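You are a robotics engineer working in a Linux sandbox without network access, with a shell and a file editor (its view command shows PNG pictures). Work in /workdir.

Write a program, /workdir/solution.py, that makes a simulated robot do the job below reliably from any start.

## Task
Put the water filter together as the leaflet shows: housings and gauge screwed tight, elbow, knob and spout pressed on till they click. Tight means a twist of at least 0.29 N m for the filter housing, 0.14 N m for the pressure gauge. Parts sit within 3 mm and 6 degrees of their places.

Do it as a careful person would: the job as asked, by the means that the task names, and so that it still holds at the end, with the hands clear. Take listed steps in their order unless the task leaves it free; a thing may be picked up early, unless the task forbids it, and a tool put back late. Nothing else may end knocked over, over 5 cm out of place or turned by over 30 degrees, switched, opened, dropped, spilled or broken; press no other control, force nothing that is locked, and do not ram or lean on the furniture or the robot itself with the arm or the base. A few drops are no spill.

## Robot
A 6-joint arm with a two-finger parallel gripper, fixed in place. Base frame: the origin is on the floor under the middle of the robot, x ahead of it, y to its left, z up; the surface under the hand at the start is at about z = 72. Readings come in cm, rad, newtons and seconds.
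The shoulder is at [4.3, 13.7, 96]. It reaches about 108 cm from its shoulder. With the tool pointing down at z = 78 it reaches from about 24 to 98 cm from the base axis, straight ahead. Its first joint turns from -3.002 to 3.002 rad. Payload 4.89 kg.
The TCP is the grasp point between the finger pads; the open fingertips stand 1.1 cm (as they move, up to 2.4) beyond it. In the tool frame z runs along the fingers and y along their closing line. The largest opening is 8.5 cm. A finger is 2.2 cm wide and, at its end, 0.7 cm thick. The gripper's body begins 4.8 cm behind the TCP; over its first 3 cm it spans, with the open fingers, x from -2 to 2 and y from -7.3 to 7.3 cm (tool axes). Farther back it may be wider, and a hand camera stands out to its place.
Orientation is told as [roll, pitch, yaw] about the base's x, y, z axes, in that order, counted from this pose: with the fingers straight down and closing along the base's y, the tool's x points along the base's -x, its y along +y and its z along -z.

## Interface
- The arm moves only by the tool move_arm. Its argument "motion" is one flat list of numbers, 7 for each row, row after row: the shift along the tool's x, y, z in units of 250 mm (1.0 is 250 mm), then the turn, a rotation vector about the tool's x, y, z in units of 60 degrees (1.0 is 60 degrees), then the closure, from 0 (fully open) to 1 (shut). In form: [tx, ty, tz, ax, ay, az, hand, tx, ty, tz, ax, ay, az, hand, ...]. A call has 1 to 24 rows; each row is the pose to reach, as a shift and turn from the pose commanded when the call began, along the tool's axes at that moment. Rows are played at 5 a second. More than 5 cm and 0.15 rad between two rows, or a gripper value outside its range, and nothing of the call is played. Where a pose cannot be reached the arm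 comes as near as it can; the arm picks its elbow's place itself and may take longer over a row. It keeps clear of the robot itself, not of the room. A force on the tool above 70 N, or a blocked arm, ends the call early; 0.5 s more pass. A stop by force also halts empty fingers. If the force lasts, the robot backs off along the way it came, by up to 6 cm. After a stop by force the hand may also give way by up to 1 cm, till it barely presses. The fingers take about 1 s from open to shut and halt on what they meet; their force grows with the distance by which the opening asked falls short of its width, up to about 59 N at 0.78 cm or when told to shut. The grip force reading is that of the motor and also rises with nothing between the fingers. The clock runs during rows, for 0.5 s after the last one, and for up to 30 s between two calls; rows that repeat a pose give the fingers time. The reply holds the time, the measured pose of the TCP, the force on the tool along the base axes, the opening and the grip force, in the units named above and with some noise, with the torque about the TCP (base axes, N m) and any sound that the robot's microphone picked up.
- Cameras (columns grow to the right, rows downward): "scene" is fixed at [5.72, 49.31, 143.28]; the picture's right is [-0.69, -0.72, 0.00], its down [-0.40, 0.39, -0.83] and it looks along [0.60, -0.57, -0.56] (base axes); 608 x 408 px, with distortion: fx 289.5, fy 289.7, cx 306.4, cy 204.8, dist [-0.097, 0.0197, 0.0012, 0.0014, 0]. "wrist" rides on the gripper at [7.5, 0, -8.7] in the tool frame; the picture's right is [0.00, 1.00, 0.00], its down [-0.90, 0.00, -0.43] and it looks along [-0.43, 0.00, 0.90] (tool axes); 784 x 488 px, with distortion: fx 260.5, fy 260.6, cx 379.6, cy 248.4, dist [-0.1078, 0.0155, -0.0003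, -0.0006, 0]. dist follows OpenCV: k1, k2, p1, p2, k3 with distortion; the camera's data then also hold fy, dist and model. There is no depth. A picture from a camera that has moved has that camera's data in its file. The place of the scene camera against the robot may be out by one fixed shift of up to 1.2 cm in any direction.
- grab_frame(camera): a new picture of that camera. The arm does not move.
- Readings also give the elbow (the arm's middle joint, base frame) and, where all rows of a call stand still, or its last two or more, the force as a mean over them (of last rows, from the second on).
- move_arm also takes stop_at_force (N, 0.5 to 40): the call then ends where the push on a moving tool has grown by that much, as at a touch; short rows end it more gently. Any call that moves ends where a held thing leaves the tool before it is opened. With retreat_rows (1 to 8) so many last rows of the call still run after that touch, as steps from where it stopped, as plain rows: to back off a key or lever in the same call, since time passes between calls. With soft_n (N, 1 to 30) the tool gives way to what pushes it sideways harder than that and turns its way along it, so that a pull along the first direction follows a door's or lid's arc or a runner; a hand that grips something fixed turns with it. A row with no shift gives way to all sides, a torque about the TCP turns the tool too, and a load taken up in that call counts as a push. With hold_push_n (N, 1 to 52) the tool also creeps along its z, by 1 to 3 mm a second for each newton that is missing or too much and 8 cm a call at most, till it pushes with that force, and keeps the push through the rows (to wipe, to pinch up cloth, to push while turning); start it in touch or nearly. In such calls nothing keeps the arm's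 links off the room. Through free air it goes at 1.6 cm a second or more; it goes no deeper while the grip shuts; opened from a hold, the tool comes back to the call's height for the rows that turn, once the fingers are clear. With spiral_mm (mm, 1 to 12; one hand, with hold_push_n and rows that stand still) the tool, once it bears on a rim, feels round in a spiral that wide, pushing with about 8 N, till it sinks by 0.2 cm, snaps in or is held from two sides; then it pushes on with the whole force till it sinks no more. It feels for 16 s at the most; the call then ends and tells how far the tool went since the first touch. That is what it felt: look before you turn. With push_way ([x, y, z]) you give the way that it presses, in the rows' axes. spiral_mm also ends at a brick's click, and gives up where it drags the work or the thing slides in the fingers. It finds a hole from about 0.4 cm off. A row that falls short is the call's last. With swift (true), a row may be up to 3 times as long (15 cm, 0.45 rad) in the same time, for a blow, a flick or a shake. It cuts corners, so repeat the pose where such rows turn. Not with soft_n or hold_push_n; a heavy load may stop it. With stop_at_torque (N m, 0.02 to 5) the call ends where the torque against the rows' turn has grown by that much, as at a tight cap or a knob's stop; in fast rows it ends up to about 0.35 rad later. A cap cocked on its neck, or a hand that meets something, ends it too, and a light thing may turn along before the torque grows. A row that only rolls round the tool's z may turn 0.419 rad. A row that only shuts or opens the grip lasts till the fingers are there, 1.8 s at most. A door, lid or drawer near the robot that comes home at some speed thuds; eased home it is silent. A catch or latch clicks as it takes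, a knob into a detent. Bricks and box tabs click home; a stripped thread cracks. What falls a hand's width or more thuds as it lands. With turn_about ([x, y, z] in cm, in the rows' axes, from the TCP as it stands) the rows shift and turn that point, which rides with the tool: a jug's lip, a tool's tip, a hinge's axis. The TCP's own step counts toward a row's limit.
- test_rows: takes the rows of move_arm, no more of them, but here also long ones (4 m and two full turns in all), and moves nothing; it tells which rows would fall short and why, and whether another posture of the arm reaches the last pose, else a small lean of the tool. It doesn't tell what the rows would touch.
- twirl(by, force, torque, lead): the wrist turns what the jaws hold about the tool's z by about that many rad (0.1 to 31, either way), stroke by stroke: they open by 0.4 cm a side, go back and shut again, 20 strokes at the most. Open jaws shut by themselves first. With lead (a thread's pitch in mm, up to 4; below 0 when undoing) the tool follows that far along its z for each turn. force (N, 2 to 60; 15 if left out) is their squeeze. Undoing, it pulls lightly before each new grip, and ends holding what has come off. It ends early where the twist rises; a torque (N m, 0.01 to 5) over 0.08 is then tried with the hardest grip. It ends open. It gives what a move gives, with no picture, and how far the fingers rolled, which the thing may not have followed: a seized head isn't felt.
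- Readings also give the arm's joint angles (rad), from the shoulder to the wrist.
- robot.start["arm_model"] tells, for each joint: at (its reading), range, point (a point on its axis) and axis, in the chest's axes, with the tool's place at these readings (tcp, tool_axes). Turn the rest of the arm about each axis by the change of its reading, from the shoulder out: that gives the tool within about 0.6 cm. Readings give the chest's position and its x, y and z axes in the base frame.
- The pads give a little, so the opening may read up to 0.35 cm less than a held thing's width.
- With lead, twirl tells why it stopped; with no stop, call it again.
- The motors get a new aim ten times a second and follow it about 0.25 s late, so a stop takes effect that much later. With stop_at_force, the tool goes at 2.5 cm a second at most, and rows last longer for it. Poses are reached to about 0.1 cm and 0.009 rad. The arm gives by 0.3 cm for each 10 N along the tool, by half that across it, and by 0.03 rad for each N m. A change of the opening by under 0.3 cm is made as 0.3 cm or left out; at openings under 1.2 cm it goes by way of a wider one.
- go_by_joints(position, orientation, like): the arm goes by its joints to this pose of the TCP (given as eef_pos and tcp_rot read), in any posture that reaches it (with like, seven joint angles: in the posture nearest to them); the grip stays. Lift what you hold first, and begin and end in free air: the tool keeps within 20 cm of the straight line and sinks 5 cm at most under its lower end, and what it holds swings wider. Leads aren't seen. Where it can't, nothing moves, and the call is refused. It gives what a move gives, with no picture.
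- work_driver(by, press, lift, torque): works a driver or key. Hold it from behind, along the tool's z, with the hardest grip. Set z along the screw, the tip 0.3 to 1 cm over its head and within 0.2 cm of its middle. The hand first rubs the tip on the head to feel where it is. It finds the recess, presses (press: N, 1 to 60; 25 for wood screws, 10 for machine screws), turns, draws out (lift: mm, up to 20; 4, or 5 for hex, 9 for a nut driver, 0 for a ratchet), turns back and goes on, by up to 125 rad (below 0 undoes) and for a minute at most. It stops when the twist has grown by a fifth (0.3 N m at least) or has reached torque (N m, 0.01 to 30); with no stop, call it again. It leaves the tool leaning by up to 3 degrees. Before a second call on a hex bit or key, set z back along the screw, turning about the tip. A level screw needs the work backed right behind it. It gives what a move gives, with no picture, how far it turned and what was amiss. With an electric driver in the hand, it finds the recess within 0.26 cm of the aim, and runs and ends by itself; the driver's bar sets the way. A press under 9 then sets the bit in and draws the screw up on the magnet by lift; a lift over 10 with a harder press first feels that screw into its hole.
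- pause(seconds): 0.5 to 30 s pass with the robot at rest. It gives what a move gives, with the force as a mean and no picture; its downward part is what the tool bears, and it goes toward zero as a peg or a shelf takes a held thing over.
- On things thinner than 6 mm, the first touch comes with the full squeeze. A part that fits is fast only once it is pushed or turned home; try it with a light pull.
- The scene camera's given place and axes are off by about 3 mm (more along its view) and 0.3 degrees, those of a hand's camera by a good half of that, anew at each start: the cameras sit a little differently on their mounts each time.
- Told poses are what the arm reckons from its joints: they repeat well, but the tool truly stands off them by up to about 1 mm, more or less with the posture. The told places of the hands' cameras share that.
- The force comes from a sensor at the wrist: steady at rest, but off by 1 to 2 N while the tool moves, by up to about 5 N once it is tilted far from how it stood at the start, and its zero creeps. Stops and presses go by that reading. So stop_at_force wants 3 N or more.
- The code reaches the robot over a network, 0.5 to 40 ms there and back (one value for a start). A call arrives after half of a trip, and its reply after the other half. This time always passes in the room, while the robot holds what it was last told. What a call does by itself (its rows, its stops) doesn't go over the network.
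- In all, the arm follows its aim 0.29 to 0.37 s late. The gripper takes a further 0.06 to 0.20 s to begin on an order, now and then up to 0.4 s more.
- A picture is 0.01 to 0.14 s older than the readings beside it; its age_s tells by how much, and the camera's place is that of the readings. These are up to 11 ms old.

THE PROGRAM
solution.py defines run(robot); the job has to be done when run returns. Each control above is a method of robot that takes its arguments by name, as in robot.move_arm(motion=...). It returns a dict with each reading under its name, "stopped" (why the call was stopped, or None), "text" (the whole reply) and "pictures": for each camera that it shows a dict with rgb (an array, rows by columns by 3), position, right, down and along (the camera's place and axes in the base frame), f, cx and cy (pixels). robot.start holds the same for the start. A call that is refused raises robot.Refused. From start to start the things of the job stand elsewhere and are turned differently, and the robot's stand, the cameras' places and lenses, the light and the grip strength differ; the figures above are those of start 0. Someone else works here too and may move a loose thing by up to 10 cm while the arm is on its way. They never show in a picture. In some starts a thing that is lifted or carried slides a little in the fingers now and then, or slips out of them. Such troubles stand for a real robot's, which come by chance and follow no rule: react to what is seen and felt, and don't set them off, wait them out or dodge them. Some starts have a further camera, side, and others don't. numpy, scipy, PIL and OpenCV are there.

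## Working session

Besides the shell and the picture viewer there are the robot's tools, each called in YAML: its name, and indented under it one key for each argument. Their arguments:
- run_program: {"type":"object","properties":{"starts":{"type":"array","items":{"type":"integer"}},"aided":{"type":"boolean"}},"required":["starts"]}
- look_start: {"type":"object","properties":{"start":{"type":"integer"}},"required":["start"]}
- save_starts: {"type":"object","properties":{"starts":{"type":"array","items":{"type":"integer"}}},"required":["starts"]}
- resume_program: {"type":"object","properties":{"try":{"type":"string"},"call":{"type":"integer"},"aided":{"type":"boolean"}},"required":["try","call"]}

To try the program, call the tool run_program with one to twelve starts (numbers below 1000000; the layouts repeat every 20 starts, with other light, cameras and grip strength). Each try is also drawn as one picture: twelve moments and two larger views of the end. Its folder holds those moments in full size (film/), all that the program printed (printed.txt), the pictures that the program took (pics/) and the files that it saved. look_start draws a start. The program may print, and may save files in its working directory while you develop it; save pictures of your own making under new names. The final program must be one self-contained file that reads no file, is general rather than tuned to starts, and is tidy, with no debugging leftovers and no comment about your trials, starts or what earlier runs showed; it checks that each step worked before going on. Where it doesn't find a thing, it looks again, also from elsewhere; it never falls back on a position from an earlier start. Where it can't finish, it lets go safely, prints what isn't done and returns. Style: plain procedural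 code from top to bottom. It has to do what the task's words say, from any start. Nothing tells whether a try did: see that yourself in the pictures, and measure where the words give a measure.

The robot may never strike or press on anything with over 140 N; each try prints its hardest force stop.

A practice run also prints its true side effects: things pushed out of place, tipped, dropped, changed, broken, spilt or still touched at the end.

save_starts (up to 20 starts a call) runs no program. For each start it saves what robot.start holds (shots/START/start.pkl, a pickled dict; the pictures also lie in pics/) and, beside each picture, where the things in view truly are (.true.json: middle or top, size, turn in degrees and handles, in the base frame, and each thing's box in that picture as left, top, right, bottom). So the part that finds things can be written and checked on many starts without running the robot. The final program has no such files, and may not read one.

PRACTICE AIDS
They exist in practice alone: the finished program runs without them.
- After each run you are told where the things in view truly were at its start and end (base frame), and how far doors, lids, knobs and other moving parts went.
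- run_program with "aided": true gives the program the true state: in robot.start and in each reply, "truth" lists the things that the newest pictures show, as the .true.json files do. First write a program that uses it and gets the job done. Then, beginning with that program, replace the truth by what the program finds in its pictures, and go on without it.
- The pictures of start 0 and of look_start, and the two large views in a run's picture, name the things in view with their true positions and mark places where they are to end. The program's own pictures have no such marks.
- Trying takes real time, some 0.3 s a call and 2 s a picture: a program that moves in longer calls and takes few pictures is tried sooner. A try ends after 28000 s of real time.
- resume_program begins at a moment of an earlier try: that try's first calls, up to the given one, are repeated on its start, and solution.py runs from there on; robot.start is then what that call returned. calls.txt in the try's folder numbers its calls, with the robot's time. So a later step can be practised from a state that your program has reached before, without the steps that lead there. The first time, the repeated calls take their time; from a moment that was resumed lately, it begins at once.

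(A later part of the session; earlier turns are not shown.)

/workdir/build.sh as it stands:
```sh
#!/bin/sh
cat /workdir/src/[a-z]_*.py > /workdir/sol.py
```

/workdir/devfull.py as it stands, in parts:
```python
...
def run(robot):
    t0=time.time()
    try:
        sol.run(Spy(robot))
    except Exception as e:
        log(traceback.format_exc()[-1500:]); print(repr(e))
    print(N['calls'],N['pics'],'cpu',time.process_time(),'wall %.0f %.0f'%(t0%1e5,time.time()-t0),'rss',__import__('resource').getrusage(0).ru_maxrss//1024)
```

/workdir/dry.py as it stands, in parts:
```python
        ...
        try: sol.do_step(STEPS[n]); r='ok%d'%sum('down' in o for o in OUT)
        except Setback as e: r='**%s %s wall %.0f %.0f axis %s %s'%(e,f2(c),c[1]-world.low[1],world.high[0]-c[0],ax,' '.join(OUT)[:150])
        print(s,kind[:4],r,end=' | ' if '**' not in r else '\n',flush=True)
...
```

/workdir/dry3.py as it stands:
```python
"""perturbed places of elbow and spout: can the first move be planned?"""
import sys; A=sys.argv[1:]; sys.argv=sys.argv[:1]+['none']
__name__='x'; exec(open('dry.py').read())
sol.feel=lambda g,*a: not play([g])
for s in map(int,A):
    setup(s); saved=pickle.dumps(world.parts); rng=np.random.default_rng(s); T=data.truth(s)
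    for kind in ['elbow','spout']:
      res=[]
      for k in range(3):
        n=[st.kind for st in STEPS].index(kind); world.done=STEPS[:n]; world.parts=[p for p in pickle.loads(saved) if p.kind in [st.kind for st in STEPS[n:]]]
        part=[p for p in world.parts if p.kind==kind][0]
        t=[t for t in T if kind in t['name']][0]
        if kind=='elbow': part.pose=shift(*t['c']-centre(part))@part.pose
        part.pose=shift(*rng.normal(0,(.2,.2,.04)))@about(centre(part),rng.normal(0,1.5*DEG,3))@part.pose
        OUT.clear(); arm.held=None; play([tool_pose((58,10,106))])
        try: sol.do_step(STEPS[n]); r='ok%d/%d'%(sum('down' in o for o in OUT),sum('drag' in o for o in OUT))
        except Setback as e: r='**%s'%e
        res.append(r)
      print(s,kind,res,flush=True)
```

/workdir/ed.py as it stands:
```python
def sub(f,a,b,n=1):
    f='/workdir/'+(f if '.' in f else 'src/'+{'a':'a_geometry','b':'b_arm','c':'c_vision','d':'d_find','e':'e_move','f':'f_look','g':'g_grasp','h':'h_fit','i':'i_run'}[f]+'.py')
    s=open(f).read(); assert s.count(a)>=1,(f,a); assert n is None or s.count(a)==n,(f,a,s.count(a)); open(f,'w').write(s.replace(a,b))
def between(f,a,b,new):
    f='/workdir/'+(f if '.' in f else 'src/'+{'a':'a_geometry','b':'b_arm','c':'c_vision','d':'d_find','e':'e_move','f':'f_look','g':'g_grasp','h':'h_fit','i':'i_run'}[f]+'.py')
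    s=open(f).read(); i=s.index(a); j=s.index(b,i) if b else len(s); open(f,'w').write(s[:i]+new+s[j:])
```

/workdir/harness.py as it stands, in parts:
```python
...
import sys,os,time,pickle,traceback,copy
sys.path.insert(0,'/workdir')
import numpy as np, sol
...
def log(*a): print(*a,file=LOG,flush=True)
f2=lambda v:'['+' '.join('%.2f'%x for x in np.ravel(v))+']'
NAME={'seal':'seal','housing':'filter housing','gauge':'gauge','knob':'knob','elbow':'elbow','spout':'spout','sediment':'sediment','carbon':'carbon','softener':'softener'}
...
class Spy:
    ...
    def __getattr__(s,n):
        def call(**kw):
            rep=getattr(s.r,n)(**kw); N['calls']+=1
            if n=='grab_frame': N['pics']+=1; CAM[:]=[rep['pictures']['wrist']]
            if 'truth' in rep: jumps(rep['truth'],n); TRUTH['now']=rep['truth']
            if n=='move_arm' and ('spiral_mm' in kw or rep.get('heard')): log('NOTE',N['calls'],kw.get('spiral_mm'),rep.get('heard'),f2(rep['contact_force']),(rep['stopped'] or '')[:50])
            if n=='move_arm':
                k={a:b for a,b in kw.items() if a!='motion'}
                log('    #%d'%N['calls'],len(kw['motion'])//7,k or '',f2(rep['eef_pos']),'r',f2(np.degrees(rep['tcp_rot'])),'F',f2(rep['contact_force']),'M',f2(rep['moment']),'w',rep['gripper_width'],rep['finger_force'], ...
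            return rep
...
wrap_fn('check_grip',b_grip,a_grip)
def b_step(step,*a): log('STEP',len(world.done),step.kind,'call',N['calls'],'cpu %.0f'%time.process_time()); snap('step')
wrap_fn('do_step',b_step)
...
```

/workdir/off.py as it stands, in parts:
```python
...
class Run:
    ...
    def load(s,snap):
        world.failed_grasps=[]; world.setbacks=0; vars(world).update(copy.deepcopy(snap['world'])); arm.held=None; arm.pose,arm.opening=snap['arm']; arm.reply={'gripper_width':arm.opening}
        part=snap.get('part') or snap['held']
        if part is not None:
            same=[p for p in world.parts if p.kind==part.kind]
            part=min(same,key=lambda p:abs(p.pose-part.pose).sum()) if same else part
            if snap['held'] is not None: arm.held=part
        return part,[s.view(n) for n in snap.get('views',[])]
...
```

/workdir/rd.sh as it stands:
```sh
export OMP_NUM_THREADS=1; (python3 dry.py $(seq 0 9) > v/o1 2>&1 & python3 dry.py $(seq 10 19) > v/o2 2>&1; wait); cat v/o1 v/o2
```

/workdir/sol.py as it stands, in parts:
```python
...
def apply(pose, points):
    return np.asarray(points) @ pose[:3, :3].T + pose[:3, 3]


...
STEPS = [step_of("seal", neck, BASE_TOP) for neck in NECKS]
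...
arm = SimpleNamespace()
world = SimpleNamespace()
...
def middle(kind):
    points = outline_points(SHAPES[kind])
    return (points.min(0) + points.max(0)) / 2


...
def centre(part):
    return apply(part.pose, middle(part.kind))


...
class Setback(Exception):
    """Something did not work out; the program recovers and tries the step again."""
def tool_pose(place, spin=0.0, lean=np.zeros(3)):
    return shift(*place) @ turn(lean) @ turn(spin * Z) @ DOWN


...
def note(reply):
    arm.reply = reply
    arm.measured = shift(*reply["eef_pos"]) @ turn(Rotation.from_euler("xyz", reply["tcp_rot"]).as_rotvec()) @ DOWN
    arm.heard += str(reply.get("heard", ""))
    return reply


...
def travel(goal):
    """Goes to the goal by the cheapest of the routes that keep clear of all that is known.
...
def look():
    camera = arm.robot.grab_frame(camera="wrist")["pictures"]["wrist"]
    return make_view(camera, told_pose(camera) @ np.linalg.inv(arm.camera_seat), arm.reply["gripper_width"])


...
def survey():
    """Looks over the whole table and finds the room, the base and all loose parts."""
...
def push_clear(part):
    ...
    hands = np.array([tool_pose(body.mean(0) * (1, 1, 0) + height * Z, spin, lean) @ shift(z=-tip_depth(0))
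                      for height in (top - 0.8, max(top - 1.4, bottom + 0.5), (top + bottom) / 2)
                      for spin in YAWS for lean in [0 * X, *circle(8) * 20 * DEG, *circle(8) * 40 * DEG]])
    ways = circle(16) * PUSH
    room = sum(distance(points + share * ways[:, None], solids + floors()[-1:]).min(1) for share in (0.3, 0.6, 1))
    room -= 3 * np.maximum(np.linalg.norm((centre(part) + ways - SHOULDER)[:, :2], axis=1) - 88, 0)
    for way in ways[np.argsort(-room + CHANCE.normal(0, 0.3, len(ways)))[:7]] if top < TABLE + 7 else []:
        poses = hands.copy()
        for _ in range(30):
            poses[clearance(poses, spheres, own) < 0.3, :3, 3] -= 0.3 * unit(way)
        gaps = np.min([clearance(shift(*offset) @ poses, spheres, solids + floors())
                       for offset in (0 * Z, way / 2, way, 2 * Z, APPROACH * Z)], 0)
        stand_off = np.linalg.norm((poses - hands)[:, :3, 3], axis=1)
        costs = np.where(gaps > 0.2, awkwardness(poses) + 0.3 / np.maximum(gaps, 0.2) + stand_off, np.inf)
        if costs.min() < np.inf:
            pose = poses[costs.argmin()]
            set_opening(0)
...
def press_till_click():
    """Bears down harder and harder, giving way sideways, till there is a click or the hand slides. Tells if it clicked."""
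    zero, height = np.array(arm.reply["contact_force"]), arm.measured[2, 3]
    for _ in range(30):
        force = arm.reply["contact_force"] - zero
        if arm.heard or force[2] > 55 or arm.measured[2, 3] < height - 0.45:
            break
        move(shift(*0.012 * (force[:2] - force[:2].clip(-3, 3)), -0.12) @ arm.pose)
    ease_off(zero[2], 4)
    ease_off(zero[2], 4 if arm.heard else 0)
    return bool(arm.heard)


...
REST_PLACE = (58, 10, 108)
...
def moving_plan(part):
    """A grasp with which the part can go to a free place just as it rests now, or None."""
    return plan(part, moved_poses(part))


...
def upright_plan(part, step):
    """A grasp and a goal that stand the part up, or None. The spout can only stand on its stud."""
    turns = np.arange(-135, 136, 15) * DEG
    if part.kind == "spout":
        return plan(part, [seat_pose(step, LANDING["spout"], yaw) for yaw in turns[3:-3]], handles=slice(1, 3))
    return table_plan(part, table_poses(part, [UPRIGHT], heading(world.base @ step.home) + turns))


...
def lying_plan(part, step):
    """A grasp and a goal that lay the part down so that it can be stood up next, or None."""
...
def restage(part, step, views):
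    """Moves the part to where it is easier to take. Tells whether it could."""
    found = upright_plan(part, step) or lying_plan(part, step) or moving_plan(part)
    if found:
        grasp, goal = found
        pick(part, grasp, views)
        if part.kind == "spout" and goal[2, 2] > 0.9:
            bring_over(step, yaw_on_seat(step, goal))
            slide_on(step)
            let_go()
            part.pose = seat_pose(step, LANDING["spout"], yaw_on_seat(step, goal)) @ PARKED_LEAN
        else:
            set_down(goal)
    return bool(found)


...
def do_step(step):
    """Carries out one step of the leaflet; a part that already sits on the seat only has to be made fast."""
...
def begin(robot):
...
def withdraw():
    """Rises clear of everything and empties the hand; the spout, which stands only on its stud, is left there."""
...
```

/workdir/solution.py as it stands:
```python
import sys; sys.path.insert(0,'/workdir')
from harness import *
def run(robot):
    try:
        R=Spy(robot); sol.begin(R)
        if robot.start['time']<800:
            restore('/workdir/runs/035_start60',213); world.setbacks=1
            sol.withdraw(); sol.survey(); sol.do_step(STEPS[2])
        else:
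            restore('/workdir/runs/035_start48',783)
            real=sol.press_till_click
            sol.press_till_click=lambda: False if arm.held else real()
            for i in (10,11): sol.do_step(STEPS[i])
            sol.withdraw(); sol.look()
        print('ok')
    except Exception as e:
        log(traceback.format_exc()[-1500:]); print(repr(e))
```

```bash
cd /workdir && cat > e1.py <<'EOF'
from ed import *
sub('i','''    found = upright_plan(part, step) or lying_plan(part, step) or moving_plan(part)
    if found:
''','''    found = None if part.kind == "seal" else upright_plan(part, step) or lying_plan(part, step)
    found = found or moving_plan(part)
    if found:
''')
sub('h','force[2] > 55','force[2] > 60')
sub('h','for _ in range(30):','for _ in range(36):')
EOF
python e1.py && ./build.sh && cat > stress.py <<'EOF'
"""dev only: the hand itself opens once in each step, to practise the recovery"""
import sys; sys.path.insert(0,'/workdir')
from harness import *
ARMED=[False]; RNG=[None]; real_play=sol.play; CARRY=[False]
def play(poses,**limits):
    if ARMED[0] and arm.held and not limits and CARRY[0] and len(poses)>1:
        hit=np.nonzero(RNG[0].random(len(poses))<1/14)[0]
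        if len(hit) and hit[0]<20:
            k=hit[0]; ARMED[0]=False; part=arm.held
            chunk=np.array([poses[min(i,len(poses)-1)] for i in range(k+3)]); steps=np.linalg.inv(arm.pose)@chunk
            wide=min(part.hold.width+1.2,8.5)
            rows=np.c_[steps[:,:3,3]/25,Rotation.from_matrix(steps[:,:3,:3]).as_rotvec()/(np.pi/3),[1-(arm.opening if i<k else wide)/8.5 for i in range(len(steps))]]
            log('DROP',part.kind,f2(apply(chunk[k]@part.grip,middle(part.kind))))
            sol.note(arm.robot.move_arm(motion=rows.ravel().tolist())); arm.pose=arm.measured; arm.opening=wide; arm.held=None
            raise Setback('dropped on purpose')
    return real_play(poses,**limits)
sol.play=play
def carrying(name):
    f=getattr(sol,name)
    def g(*a,**k):
        CARRY[0]=True
        try: return f(*a,**k)
        finally: CARRY[0]=False
    setattr(sol,name,g)
carrying('travel'); carrying('lift')
def run(robot):
    t0=time.time(); out=[]
    RNG[0]=np.random.default_rng(int(robot.start['pictures']['wrist']['f']*1000) if 'pictures' in robot.start else int(time.time()*1000)%100000)
    try:
        sol.begin(Spy(robot)); need=True
        while len(world.done)<13:
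            step=STEPS[len(world.done)]; ARMED[0]=True; world.setbacks=0
            while world.setbacks<5:
                try:
                    if world.setbacks or need:
                        sol.withdraw(); sol.survey(); need=False
                        T=[t for t in TRUTH.get('now',[]) if NAME[step.kind] in t['name']]
                        if world.setbacks: log('TRUE',[(t['centre'],t['tilt']) for t in T],'FOUND',[f2(centre(p)) for p in world.parts if p.kind==step.kind])
                    sol.do_step(step); break
                except (Setback,robot.Refused) as e:
                    log('PRINT',step.kind,e); world.setbacks+=1
            out.append('%s%d'%(step.kind[:4],world.setbacks))
            if world.setbacks==5:
                log('GAVEUP',step.kind); ARMED[0]=False
                try: sol.withdraw()
                except Setback: pass
                world.done.append(step); world.seat_tried=False; world.parts=[]; need=True
        sol.withdraw(); sol.travel(tool_pose(REST_PLACE)); sol.look()
    except Exception as e:
        log(traceback.format_exc()[-1500:]); print(repr(e))
    print(' '.join(out),N['calls'],N['pics'],'cpu %.0f'%time.process_time(),'wall %.0f'%(time.time()-t0),'rss',__import__('resource').getrusage(0).ru_maxrss//1024)
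EOF
cp stress.py solution.py; (sh rd.sh 2>&1 | cut -c1-260) | tail -24
```

```text
0 44s 466sim |hous (down U[56 18]) |hous (down L[56 13]) (down U[56 18]) |gaug (down U[56 18]) |knob press 12/-1 |elbo h0 35/-110 (down U[60 6]) h0 12/-31 on 12/-1 press 12/-1 |spou h2 45/-16 on 46/-74 h0 0/14 press 5/-1
1 45s 512sim |carb (down U[58 7]) |hous (down U[68 9]) |hous (down L[54 9]) (down U[68 9]) |knob press 12/-12 |elbo h0 55/-104 (down U[54 3]) h0 12/137 on 12/2 press 12/2 |spou h2 35/-13 on 55/118 h0 0/32 press 5/2
2 37s 461sim |hous (down U[58 17]) |hous (down U[58 17]) |knob press 12/-0 |elbo h6 12/-88 (down L[54 12]) h0 35/-90 (down U[48 1]) h0 12/-30 on 12/-0 press 12/-0 |spou h2 35/-47 on 55/-0 h0 0/-90 press 5/-0
3 38s 447sim |hous (down U[58 -8]) |knob press 12/-15 |elbo h0 12/-29 (down L[54 -6]) h0 35/-90 (down U[54 -5]) h0 12/-45 on 12/0 press 12/0 |spou h1 35/-25 on 56/-74 h0 0/15 press 5/0
4 35s 488sim |sedi (down U[56 3]) |hous (down U[68 1]) |knob press 24/-24 |elbo h6 24/-11 (down L[54 3]) h0 45/90 on 45/-5 press 45/-5 |spou h1 15/-7 (down L[52 3]) h2 35/-90 on 55/-5 h0 0/-95 press 5/-5
5 48s 480sim |hous (down U[58 14]) |hous (down U[58 14]) |knob press 12/-15 |elbo h7 25/45 (down L[58 15]) h1 24/-76 (down U[58 14]) h0 12/-105 on 12/0 press 12/0 |spou h1 15/-7 (down L[54 -5]) h2 35/90 on 55/0 h0 0/-90 press 5/0
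6 35s 421sim |hous (down U[78 24]) |knob press 12/-30 |elbo h0 35/-19 (down U[78 25]) h1 24/15 on 24/-90 press 24/-90 |spou h1 45/-22 on 43/180 h0 0/90 press 5/0
7 50s 460sim |hous (down U[52 16]) |hous (down U[52 16]) |knob press 24/-15 |elbo h0 35/-32 (down U[56 -1]) h0 12/-15 on 12/0 press 12/0 |spou h2 24/-48 (down L[54 6]) h2 35/-90 on 55/0 h0 0/-90 press 5/0
8 48s 479sim |hous (down U[64 13]) |knob press 12/3 |elbo (drag True) (drag True) h1 0/99 (down L[66 13]) h1 24/9 (down U[56 13]) h0 12/91 on 12/1 press 12/1 |spou h2 35/-96 on 50/119 h0 0/31 press 5/1
9 47s 458sim |hous (down U[58 6]) |knob press 12/-7 |elbo h6 1/-77 (down L[52 12]) h0 35/-90 (down U[56 -1]) h0 12/-41 on 12/4 press 12/4 |spou h1 24/-19 (down L[54 6]) h2 35/-90 on 55/4 h0 0/-86 press 5/4
10 42s 386sim |knob press 12/-16 |elbo h0 35/-26 (down U[58 -2]) h0 12/134 on 12/-1 press 12/-1 |spou h2 47/-41 on 47/118 h0 0/14 press 5/-1
11 42s 491sim |soft (down U[56 -2]) |hous (down U[60 12]) |hous (down U[58 12]) |knob press 12/-15 |elbo h6 24/-88 (down L[58 12]) h0 35/-90 (down U[52 1]) h0 12/-30 on 12/0 press 12/0 |spou h2 0/-64 (down L[54 8]) h2 35/-90 on 55/-15 h0 0/75 press 5/0
  fixed 12 carbon [ 98. -28.  74.] [ 79.9 -44.9  77.8]
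12 55s 376sim |knob press 12/-25 |elbo (drag False) **the elbow cannot be gripped[81 -30 73] wall -59 103 |spou h6 12/-57 (down L[60 -6]) h2 35/90 on 55/-5 h0 0/-95 press 5/-5
13 32s 422sim |hous (down U[62 -1]) |hous (down U[62 -1]) |knob press 12/-15 |elbo h0 35/-47 (down U[52 0]) h0 12/-30 on 12/0 press 12/0 |spou h2 45/93 on 43/-15 h0 0/75 press 5/0
14 40s 438sim |hous (down U[66 7]) |knob press 12/-15 |elbo h2 35/-8 (down U[54 0]) h0 12/-30 on 12/-0 press 12/-0 |spou h1 0/-53 (down L[52 7]) h2 35/-90 on 55/-0 h0 0/-90 press 5/-0
  fixed 15 housing [96. 39. 75.] [95.3 36.4 74.8]
15 40s 436sim |hous (down L[54 7]) (down U[62 1]) |knob press 12/-15 |elbo h0 35/-97 (down U[54 -2]) h0 12/-30 on 12/-0 press 12/-0 |spou h2 35/-36 on 56/-90 h0 0/-0 press 5/-0
16 44s 466sim |hous (down U[62 11]) |hous (down U[70 7]) |knob press 24/-15 |elbo h0 45/-16 (down U[54 1]) h0 12/135 on 12/0 press 12/0 |spou h6 12/-67 (down L[64 15]) h2 35/-90 on 55/0 h0 0/-90 press 5/0
17 45s 467sim |hous (down U[62 13]) |knob press 24/-15 |elbo h0 24/-59 (down L[52 3]) h0 35/90 (down U[52 1]) h0 12/-30 on 12/0 press 12/0 |spou h1 0/-93 (down L[54 8]) h2 35/-90 on 55/-15 h0 0/75 press 5/0
18 42s 474sim |hous (down U[58 5]) |knob press 24/-15 |elbo h7 45/80 (down L[48 -4]) h0 45/-90 (down U[54 -1]) h0 12/135 on 12/-0 press 12/-0 |spou h1 15/2 (down L[52 -3]) h2 35/-90 on 55/-0 h0 0/-90 press 5/-0
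19 50s 459sim |soft (down U[62 8]) |hous (down U[48 4]) |knob press 35/-6 |elbo h0 1/-13 (down L[52 0]) h0 35/-90 (down U[52 1]) h0 12/-25 on 12/5 press 12/5 |spou h1 35/-12 on 54/5 h0 0/-85 press 5/5
```

```bash
cd /workdir && export OMP_NUM_THREADS=1; (python3 dry3.py 12 8 2 > v/o1 2>&1 & python3 dry3.py 5 9 18 > v/o2 2>&1; wait); cat v/o1 v/o2; ./L 035_start52 | grep -A14 "STEP 11" | cut -c1-170; python3 - <<'EOF'
import pickle,sol,numpy as np
from sol import *
for p in pickle.load(open('v/p12.pk','rb')):
    if p.kind in('elbow','spout'): print(p.kind,centre(p).round(2),p.pose[:3,:3].round(2).T)
EOF
```

```text
  fixed 12 carbon [ 98. -28.  74.] [ 79.9 -44.9  77.8]
12 elbow ['ok2/1', 'ok2/1', 'ok2/0']
12 spout ['ok1/0', 'ok1/0', 'ok1/0']
8 elbow ['ok1/1', 'ok2/2', 'ok1/2']
8 spout ['ok0/0', 'ok0/0', 'ok0/0']
2 elbow ['ok2/0', 'ok2/0', 'ok2/0']
2 spout ['ok0/0', 'ok0/0', 'ok0/0']
5 elbow ['ok1/0', 'ok1/0', 'ok2/0']
5 spout ['ok0/0', 'ok0/0', 'ok0/0']
9 elbow ['ok2/0', 'ok2/0', 'ok1/0']
9 spout ['ok1/0', 'ok1/0', 'ok1/0']
18 elbow ['ok2/0', 'ok2/0', 'ok2/0']
18 spout ['ok1/0', 'ok1/0', 'ok1/0']
STEP 11 elbow call 607 cpu 79
BASE sup 0.75 seen [75.84 -7.04] -5.08 known [75.87 -7.06] -5.11 ([75.7, -7.1], -95.0)
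INSPECT 2s elbow c[81.34 -29.70 73.48] tilt 90.9 head 158.3 ERR[0.24 0.10 -0.02] ttilt 90.0 tyaw -20.0 merit 2.24 sup 0.64 agr 0.79 [96, 97, 98]
PLAN none 0.8s
PLAN none 0.9s
PLAN none 0.9s
PLAN 0.8s hold [0.70 0.00 1.60] cost 3.35 tilt 24 spin -22 -> [64.50 6.59 73.00] tilt 21 spin -0
PLAN none 1.3s
PLAN 0.6s hold [0.65 0.00 1.70] cost 2.92 tilt 35 spin 90 -> [53.62 -5.33 72.00] tilt 55 spin -50
HOVER False elbow c[81.33 -29.70 73.50] tilt 91.2 head 158.3 ERR[5.43 -0.80 0.00] ttilt 90.0 tyaw -22.0 sup 0.50 agr -0.15/0.42 99
PRINT Step 12: the elbow seems to have moved
WITHDRAW call 623 held None
BASE sup 0.75 seen [75.81 -7.02] -5.17 known [75.84 -7.04] -5.17 ([75.7, -7.1], -95.0)
SURVEY 17s base [75.84 -7.04] -5.17 ([75.7, -7.1, 75.4], -95.0) mount [-0.12 0.23 -0.04] [0.02 0.11 -0.15]
   elbo2.12 spou1.31
STEP 11 elbow call 667 cpu 104
BASE sup 0.75 seen [75.82 -7.03] -5.10 known [75.84 -7.04] -5.17 ([75.7, -7.1], -95.0)
INSPECT 2s elbow c[72.85 -28.40 73.51] tilt 90.1 head 152.1 ERR[0.15 -0.00 0.01] ttilt 90.0 tyaw -26.0 merit 2.23 sup 0.69 agr 0.76 [117, 118, 119]
PLAN none 1.1s
PLAN 0.3s hold [0.65 0.00 2.40] cost 1.17 tilt 35 spin 63 -> [53.62 -5.61 72.00] tilt 55 spin -50
HOVER True elbow c[72.85 -28.40 73.53] tilt 89.8 head 153.0 ERR[0.15 -0.00 0.03] ttilt 90.0 tyaw -26.0 sup 0.71 agr 0.74/0.75 120
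REF elbow c[72.85 -28.40 73.53] tilt 89.8 head 153.0 ERR[0.15 -0.00 0.03] ttilt 90.0 tyaw -26.0 w 3.31
GRIP 122 kept elbow c[54.02 -5.20 76.62] tilt 0.4 head 40.1 ERR[-0.08 0.00 -0.08] ttilt 1.0 tyaw -136.0
INSPECT 1s elbow c[54.03 -5.32 73.55] tilt 0.4 head 45.0 ERR[-0.07 -0.02 -0.05] ttilt 0.0 tyaw -136.0 merit 2.30 sup 0.74 agr 0.82 [123, 124, 125]
PLAN 0.1s hold [0.65 0.00 2.40] cost 0.56 tilt 12 spin -45 -> [72.36 4.51 75.90] tilt 12 spin -5
HOVER True elbow c[54.05 -5.32 73.54] tilt 0.4 head 45.2 ERR[-0.05 -0.02 -0.06] ttilt 0.0 tyaw -136.0 sup 0.74 agr 0.85/0.85 126
REF elbow c[54.08 -5.29 73.54] tilt 0.4 head 45.2 ERR[-0.12 -0.09 -0.06] ttilt 0.0 tyaw -136.0 w 3.28
GRIP 128 kept elbow c[72.47 5.06 82.03] tilt 0.3 head 84.7 ERR[-0.03 -0.04 -0.07] ttilt 0.0 tyaw -96.0
LANDED 75.89
NOTE 739 None snap [-6.90 1.10 24.90] 
elbow [ 81.02 -29.96  73.31] [[-0.93  0.36 -0.  ]
 [ 0.01  0.03 -1.  ]
 [-0.36 -0.93 -0.04]]
spout [ 71.81 -52.81  72.86] [[ 0.01  1.    0.01]
 [ 0.   -0.01  1.  ]
 [ 1.   -0.01 -0.  ]]
```

run_program:
  starts: [0,2,6,8,12,15]
  aided: true

```text
start 0: the program ran to its end; ended at 2703 s after 1551 calls; force stops 0; side effects: none; picture: runs/038_start0/film.png
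truly, at the start (base frame, cm): filter base middle [81.6, 14.9, 75.4], turned -91.0 degrees; housing seal middle [68.0, 49.6, 73.6], turned -87.0 degrees; sediment cartridge middle [78.5, -8.3, 77.8], turned -18.0 degrees; housing seal middle [68.4, 42.5, 73.6], turned -87.0 degrees; carbon cartridge middle [72.8, -20.7, 77.8], turned -150.0 degrees; housing seal middle [68.7, 35.4, 73.6], turned -87.0 degrees; softener cartridge middle [67.9, 21.3, 77.2], turned 59.0 degrees; filter housing middle [56.4, 21.3, 74.8], turned -161.0 degrees; filter housing middle [76.4, 42.9, 79.0], turned -87.0 degrees; filter housing middle [77.6, 50.5, 75.4], turned -108.0 degrees; inlet elbow middle [67.2, 12.4, 72.9], turned 160.0 degrees; pressure gauge middle [87.6, -20.6, 73.6], turned 65.0 degrees; valve knob middle [67.4, -7.6, 73.7], turned -1.0 degrees; swan spout middle [78.8, -30.9, 72.8], turned 174.0 degrees
truly, at the end (base frame, cm): filter base middle [81.5, 14.9, 75.4], turned -91.0 degrees; housing seal middle [84.4, 14.8, 75.7], turned -135.0 degrees; sediment cartridge middle [84.5, 23.6, 82.3], turned 9.0 degrees; housing seal middle [84.4, 23.6, 75.7], turned -121.0 degrees; carbon cartridge middle [84.3, 14.9, 82.3], turned -137.0 degrees; housing seal middle [84.2, 6.0, 75.7], turned 158.0 degrees; softener cartridge middle [84.2, 6.0, 82.3], turned 44.0 degrees; filter housing middle [84.5, 23.6, 82.4], turned -176.0 degrees; filter housing middle [84.3, 14.8, 82.4], turned -142.0 degrees; filter housing middle [84.2, 6.0, 82.4], turned 57.0 degrees; inlet elbow middle [67.2, 12.4, 72.9], turned 160.0 degrees; pressure gauge middle [87.6, -20.6, 73.6], turned 65.0 degrees; valve knob middle [67.4, -7.6, 73.7], turned -1.0 degrees; swan spout middle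 [78.8, -30.9, 72.8], turned 174.0 degrees; draining tray middle [69.8, -15.2, 72.9], turned -88.0 degrees; leaflet middle [99.2, 17.4, 85.3], turned -90.0 degrees
IndexError('index -1 is out of bounds for axis 0 with size 0')
seal1 seal1 seal1 sedi5 carb2 soft1 hous1 hous1 hous1 1551 441 cpu 818 wall 3637 rss 820

start 2: the program ran to its end; ended at 2907 s after 1709 calls; force stops 0; side effects: none; picture: runs/038_start2/film.png
truly, at the start (base frame, cm): filter base middle [71.8, 9.4, 75.4], turned -90.0 degrees; housing seal middle [59.0, 43.9, 73.6], turned -88.0 degrees; sediment cartridge middle [58.2, -37.4, 77.2], turned 45.0 degrees; housing seal middle [59.3, 36.8, 73.6], turned -88.0 degrees; carbon cartridge middle [74.6, -27.3, 77.8], turned -170.0 degrees; housing seal middle [59.5, 29.7, 73.6], turned -88.0 degrees; softener cartridge middle [92.5, -13.9, 77.2], turned -165.0 degrees; filter housing middle [74.7, 37.7, 75.4], turned -119.0 degrees; filter housing middle [67.3, 37.1, 79.0], turned -88.0 degrees; filter housing middle [54.3, 14.9, 74.8], turned 152.0 degrees; inlet elbow middle [82.7, -31.4, 72.9], turned 92.0 degrees; pressure gauge middle [55.7, -0.6, 73.7], turned -73.0 degrees; valve knob middle [70.7, -14.1, 73.7], turned -156.0 degrees; swan spout middle [62.7, -15.0, 73.4], turned -38.0 degrees; draining tray middle [63.7, -20.6, 72.9], turned -90.0 degrees; leaflet middle [89.2, 12.4, 85.3], turned -90.0 degrees
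truly, at the end (base frame, cm): filter base middle [71.8, 9.4, 75.4], turned -90.0 degrees; housing seal middle [74.6, 18.2, 75.7], turned 64.0 degrees; sediment cartridge middle [74.6, 18.1, 82.3], turned 28.0 degrees; housing seal middle [74.6, 9.4, 75.7], turned 76.0 degrees; carbon cartridge middle [74.5, 9.4, 82.3], turned -129.0 degrees; housing seal middle [74.5, 0.6, 75.7], turned -158.0 degrees; softener cartridge middle [74.5, 0.6, 82.3], turned 135.0 degrees; filter housing middle [74.5, 0.6, 82.4], turned 157.0 degrees; filter housing middle [74.6, 18.2, 82.4], turned 121.0 degrees; filter housing middle [74.6, 9.4, 82.4], turned -141.0 degrees; inlet elbow middle [67.5, 21.3, 77.4], turned -94.0 degrees; pressure gauge middle [67.4, 13.8, 77.5], turned -55.0 degrees; valve knob middle [67.3, 5.0, 76.9], turned 159.0 degrees; swan spout middle [64.8, -1.8, 82.7], turned -90.0 degrees; leaflet middle [89.2, 12.4, 85.3], turned -90.0 degrees
seal2 seal1 seal0 sedi1 carb1 soft1 hous1 hous1 hous1 gaug1 knob0 elbo1 spou1 1709 398 cpu 592 wall 3866 rss 814

start 6: the program ran to its end; ended at 3458 s after 1949 calls; force stops 0; side effects: none; picture: runs/038_start6/film.png
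truly, at the start (base frame, cm): filter base middle [67.2, -6.6, 75.4], turned -90.0 degrees; housing seal middle [51.7, 30.2, 73.6], turned -87.0 degrees; sediment cartridge middle [55.0, -12.1, 77.2], turned 180.0 degrees; housing seal middle [52.1, 23.1, 73.6], turned -87.0 degrees; carbon cartridge middle [61.9, -31.2, 77.8], turned 88.0 degrees; housing seal middle [52.5, 16.0, 73.6], turned -87.0 degrees; softener cartridge middle [53.0, -5.8, 77.2], turned -150.0 degrees; filter housing middle [50.1, 5.7, 74.8], turned 127.0 degrees; filter housing middle [60.1, 23.6, 79.0], turned -87.0 degrees; filter housing middle [64.5, 16.3, 79.0], turned -87.0 degrees; inlet elbow middle [68.0, -28.8, 73.5], turned 71.0 degrees; pressure gauge middle [54.4, -54.1, 73.7], turned -9.0 degrees; valve knob middle [63.5, -39.6, 73.7], turned -16.0 degrees; swan spout middle [74.6, -42.3, 73.8], turned -179.0 degrees; draining tray middle [58.7, -35.6, 72.9], turned -90.0 degrees
truly, at the end (base frame, cm): filter base middle [67.2, -6.7, 75.4], turned -90.0 degrees; housing seal middle [70.1, -6.7, 75.7], turned -177.0 degrees; sediment cartridge middle [70.0, 2.1, 82.3], turned -165.0 degrees; housing seal middle [70.0, 2.1, 75.7], turned -74.0 degrees; carbon cartridge middle [70.0, -6.7, 82.3], turned 125.0 degrees; housing seal middle [70.0, -15.5, 75.7], turned 42.0 degrees; softener cartridge middle [70.0, -15.5, 82.3], turned 107.0 degrees; filter housing middle [70.0, -6.7, 82.4], turned 10.0 degrees; filter housing middle [70.0, -15.5, 82.4], turned 51.0 degrees; filter housing middle [70.0, 2.1, 82.4], turned -92.0 degrees; inlet elbow middle [62.8, 5.2, 77.4], turned -90.0 degrees; pressure gauge middle [62.8, -2.3, 77.5], turned -67.0 degrees; valve knob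 middle [62.8, -11.1, 76.9], turned 3.0 degrees; swan spout middle [60.3, -17.9, 82.7], turned -90.0 degrees; draining tray middle [56.6, 23.4, 72.7], turned -87.0 degrees; leaflet middle [84.2, -2.6, 85.3], turned -90.0 degrees
seal1 seal1 seal4 sedi0 carb1 soft1 hous1 hous1 hous1 gaug1 knob1 elbo1 spou1 1949 500 cpu 870 wall 4671 rss 803

start 8: the program ran to its end; ended at 4034 s after 2330 calls; force stops 0; side effects: none; picture: runs/038_start8/film.png
truly, at the start (base frame, cm): filter base middle [81.4, 14.2, 75.4], turned -89.0 degrees; housing seal middle [68.5, 50.2, 73.6], turned -95.0 degrees; sediment cartridge middle [69.0, 8.1, 77.2], turned -180.0 degrees; housing seal middle [67.9, 43.1, 73.6], turned -95.0 degrees; carbon cartridge middle [81.2, -21.1, 77.8], turned -39.0 degrees; housing seal middle [67.3, 36.0, 73.6], turned -95.0 degrees; softener cartridge middle [61.2, 13.9, 77.2], turned -96.0 degrees; filter housing middle [80.5, 49.6, 79.0], turned -95.0 degrees; filter housing middle [75.9, 42.5, 79.0], turned -95.0 degrees; filter housing middle [53.5, 22.7, 74.8], turned 75.0 degrees; inlet elbow middle [99.2, -7.7, 72.9], turned 27.0 degrees; pressure gauge middle [75.1, -7.2, 74.3], turned -113.0 degrees; valve knob middle [95.3, -14.2, 73.1], turned -60.0 degrees; swan spout middle [78.5, -30.5, 73.4], turned 144.0 degrees; draining tray middle [72.7, -17.3, 72.9], turned -94.0 degrees; leaflet middle [99.8, 18.1, 85.3], turned -90.0 degrees
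truly, at the end (base frame, cm): filter base middle [81.4, 14.2, 75.4], turned -89.0 degrees; housing seal middle [84.3, 14.3, 75.7], turned -92.0 degrees; sediment cartridge middle [84.0, 23.1, 82.3], turned -179.0 degrees; housing seal middle [84.4, 5.5, 75.7], turned 151.0 degrees; carbon cartridge middle [84.2, 14.3, 82.3], turned 174.0 degrees; housing seal middle [84.0, 23.1, 75.7], turned -122.0 degrees; softener cartridge middle [84.4, 5.5, 82.3], turned 137.0 degrees; filter housing middle [84.0, 23.1, 82.4], turned -113.0 degrees; filter housing middle [84.4, 5.5, 82.4], turned 31.0 degrees; filter housing middle [84.2, 14.3, 82.4], turned -116.0 degrees; inlet elbow middle [76.7, 26.0, 77.4], turned -89.0 degrees; pressure gauge middle [76.9, 18.5, 77.5], turned -26.0 degrees; valve knob middle [77.1, 9.7, 76.9], turned -143.0 degrees; swan spout middle [74.8, 2.9, 82.7], turned -89.0 degrees
seal3 seal1 seal4 sedi0 carb1 soft1 hous1 hous1 hous1 gaug1 knob1 elbo1 spou1 2330 548 cpu 938 wall 5014 rss 819

start 12: the program ran to its end; ended at 5816 s after 3240 calls; force stops 7, the hardest at 92 N; side effects: none; picture: runs/038_start12/film.png
truly, at the start (base frame, cm): filter base middle [75.7, -7.1, 75.4], turned -95.0 degrees; housing seal middle [64.0, 30.9, 73.6], turned -92.0 degrees; sediment cartridge middle [77.6, -38.2, 77.8], turned -108.0 degrees; housing seal middle [63.8, 23.8, 73.6], turned -92.0 degrees; carbon cartridge middle [79.9, -44.9, 77.8], turned -80.0 degrees; housing seal middle [63.5, 16.6, 73.6], turned -92.0 degrees; softener cartridge middle [76.2, -28.4, 77.8], turned -90.0 degrees; filter housing middle [76.1, 30.8, 79.0], turned -92.0 degrees; filter housing middle [71.8, 23.5, 79.0], turned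 -92.0 degrees; filter housing middle [75.5, 15.8, 79.0], turned -92.0 degrees; inlet elbow middle [81.1, -29.8, 73.5], turned -20.0 degrees; pressure gauge middle [71.1, -40.3, 74.3], turned -174.0 degrees; valve knob middle [89.4, -33.0, 73.1], turned -63.0 degrees; swan spout middle [72.2, -52.6, 72.8], turned 6.0 degrees; draining tray middle [68.3, 23.6, 72.7], turned -92.0 degrees
truly, at the end (base frame, cm): filter base middle [75.7, -7.1, 75.4], turned -95.0 degrees; housing seal middle [77.7, -16.1, 75.7], turned -66.0 degrees; sediment cartridge middle [84.3, -22.5, 74.0], turned -179.0 degrees; housing seal middle [78.0, 0.7, 76.8], turned 19.0 degrees; carbon cartridge middle [78.5, -7.3, 82.3], turned -55.0 degrees; housing seal middle [78.5, -7.4, 75.7], turned 28.0 degrees; softener cartridge middle [77.7, -16.1, 82.3], turned 171.0 degrees; filter housing middle [76.5, 31.9, 79.0], turned -103.0 degrees; filter housing middle [78.5, -7.4, 82.4], turned 171.0 degrees; filter housing middle [69.1, 22.9, 75.8], turned -52.0 degrees; pressure gauge middle [70.4, -42.8, 74.3], turned -180.0 degrees; valve knob middle [89.4, -33.0, 73.1], turned -63.0 degrees; swan spout middle [72.1, -53.4, 72.9], turned -17.0 degrees; draining tray middle [68.7, 24.1, 72.7], turned -92.0 degrees; leaflet middle [95.4, -2.2, 85.3], turned -90.0 degrees
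IndexError('index -1 is out of bounds for axis 0 with size 0')
seal5 seal2 seal2 sedi5 carb1 soft1 hous5 hous4 hous5 3240 904 cpu 1891 wall 6954 rss 824

start 15: the program ran to its end; ended at 3324 s after 1987 calls; force stops 0; side effects: none; picture: runs/038_start15/film.png
truly, at the start (base frame, cm): filter base middle [76.5, 3.2, 75.4], turned -90.0 degrees; housing seal middle [61.6, 39.4, 73.6], turned -87.0 degrees; sediment cartridge middle [55.9, -4.3, 77.2], turned -165.0 degrees; housing seal middle [62.0, 32.3, 73.6], turned -87.0 degrees; carbon cartridge middle [76.5, -33.4, 77.8], turned -74.0 degrees; housing seal middle [62.4, 25.2, 73.6], turned -87.0 degrees; softener cartridge middle [79.2, -18.8, 77.8], turned 117.0 degrees; filter housing middle [95.3, 36.4, 74.8], turned -32.0 degrees; filter housing middle [70.0, 32.7, 79.0], turned -87.0 degrees; filter housing middle [74.4, 25.4, 79.0], turned -87.0 degrees; inlet elbow middle [63.6, 10.2, 72.9], turned 172.0 degrees; pressure gauge middle [63.4, -7.9, 73.7], turned -133.0 degrees; valve knob middle [67.5, -19.1, 73.7], turned 32.0 degrees; swan spout middle [68.6, -42.5, 72.8], turned 156.0 degrees; draining tray middle [66.6, -24.9, 72.9], turned -91.0 degrees
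truly, at the end (base frame, cm): filter base middle [76.6, 3.1, 75.4], turned -89.0 degrees; housing seal middle [79.5, 3.1, 75.7], turned -156.0 degrees; sediment cartridge middle [79.4, 12.0, 82.3], turned -150.0 degrees; housing seal middle [79.2, 11.9, 75.7], turned -68.0 degrees; carbon cartridge middle [79.4, 3.2, 82.3], turned -74.0 degrees; housing seal middle [79.5, -5.7, 75.7], turned -150.0 degrees; softener cartridge middle [79.5, -5.7, 82.3], turned 133.0 degrees; filter housing middle [79.5, -5.7, 82.4], turned -137.0 degrees; filter housing middle [79.4, 3.1, 82.4], turned -111.0 degrees; filter housing middle [79.3, 11.9, 82.4], turned -80.0 degrees; inlet elbow middle [72.1, 14.9, 77.4], turned -93.0 degrees; pressure gauge middle [72.2, 7.4, 77.5], turned -118.0 degrees; valve knob middle [72.3, -1.4, 76.9], turned 57.0 degrees; swan spout middle [69.9, -8.2, 82.7], turned -90.0 degrees; draining tray middle [66.5, 32.5, 72.7], turned -87.0 degrees
seal1 seal1 seal1 sedi3 carb2 soft0 hous1 hous1 hous2 gaug0 knob2 elbo1 spou1 1987 546 cpu 862 wall 4457 rss 819
```

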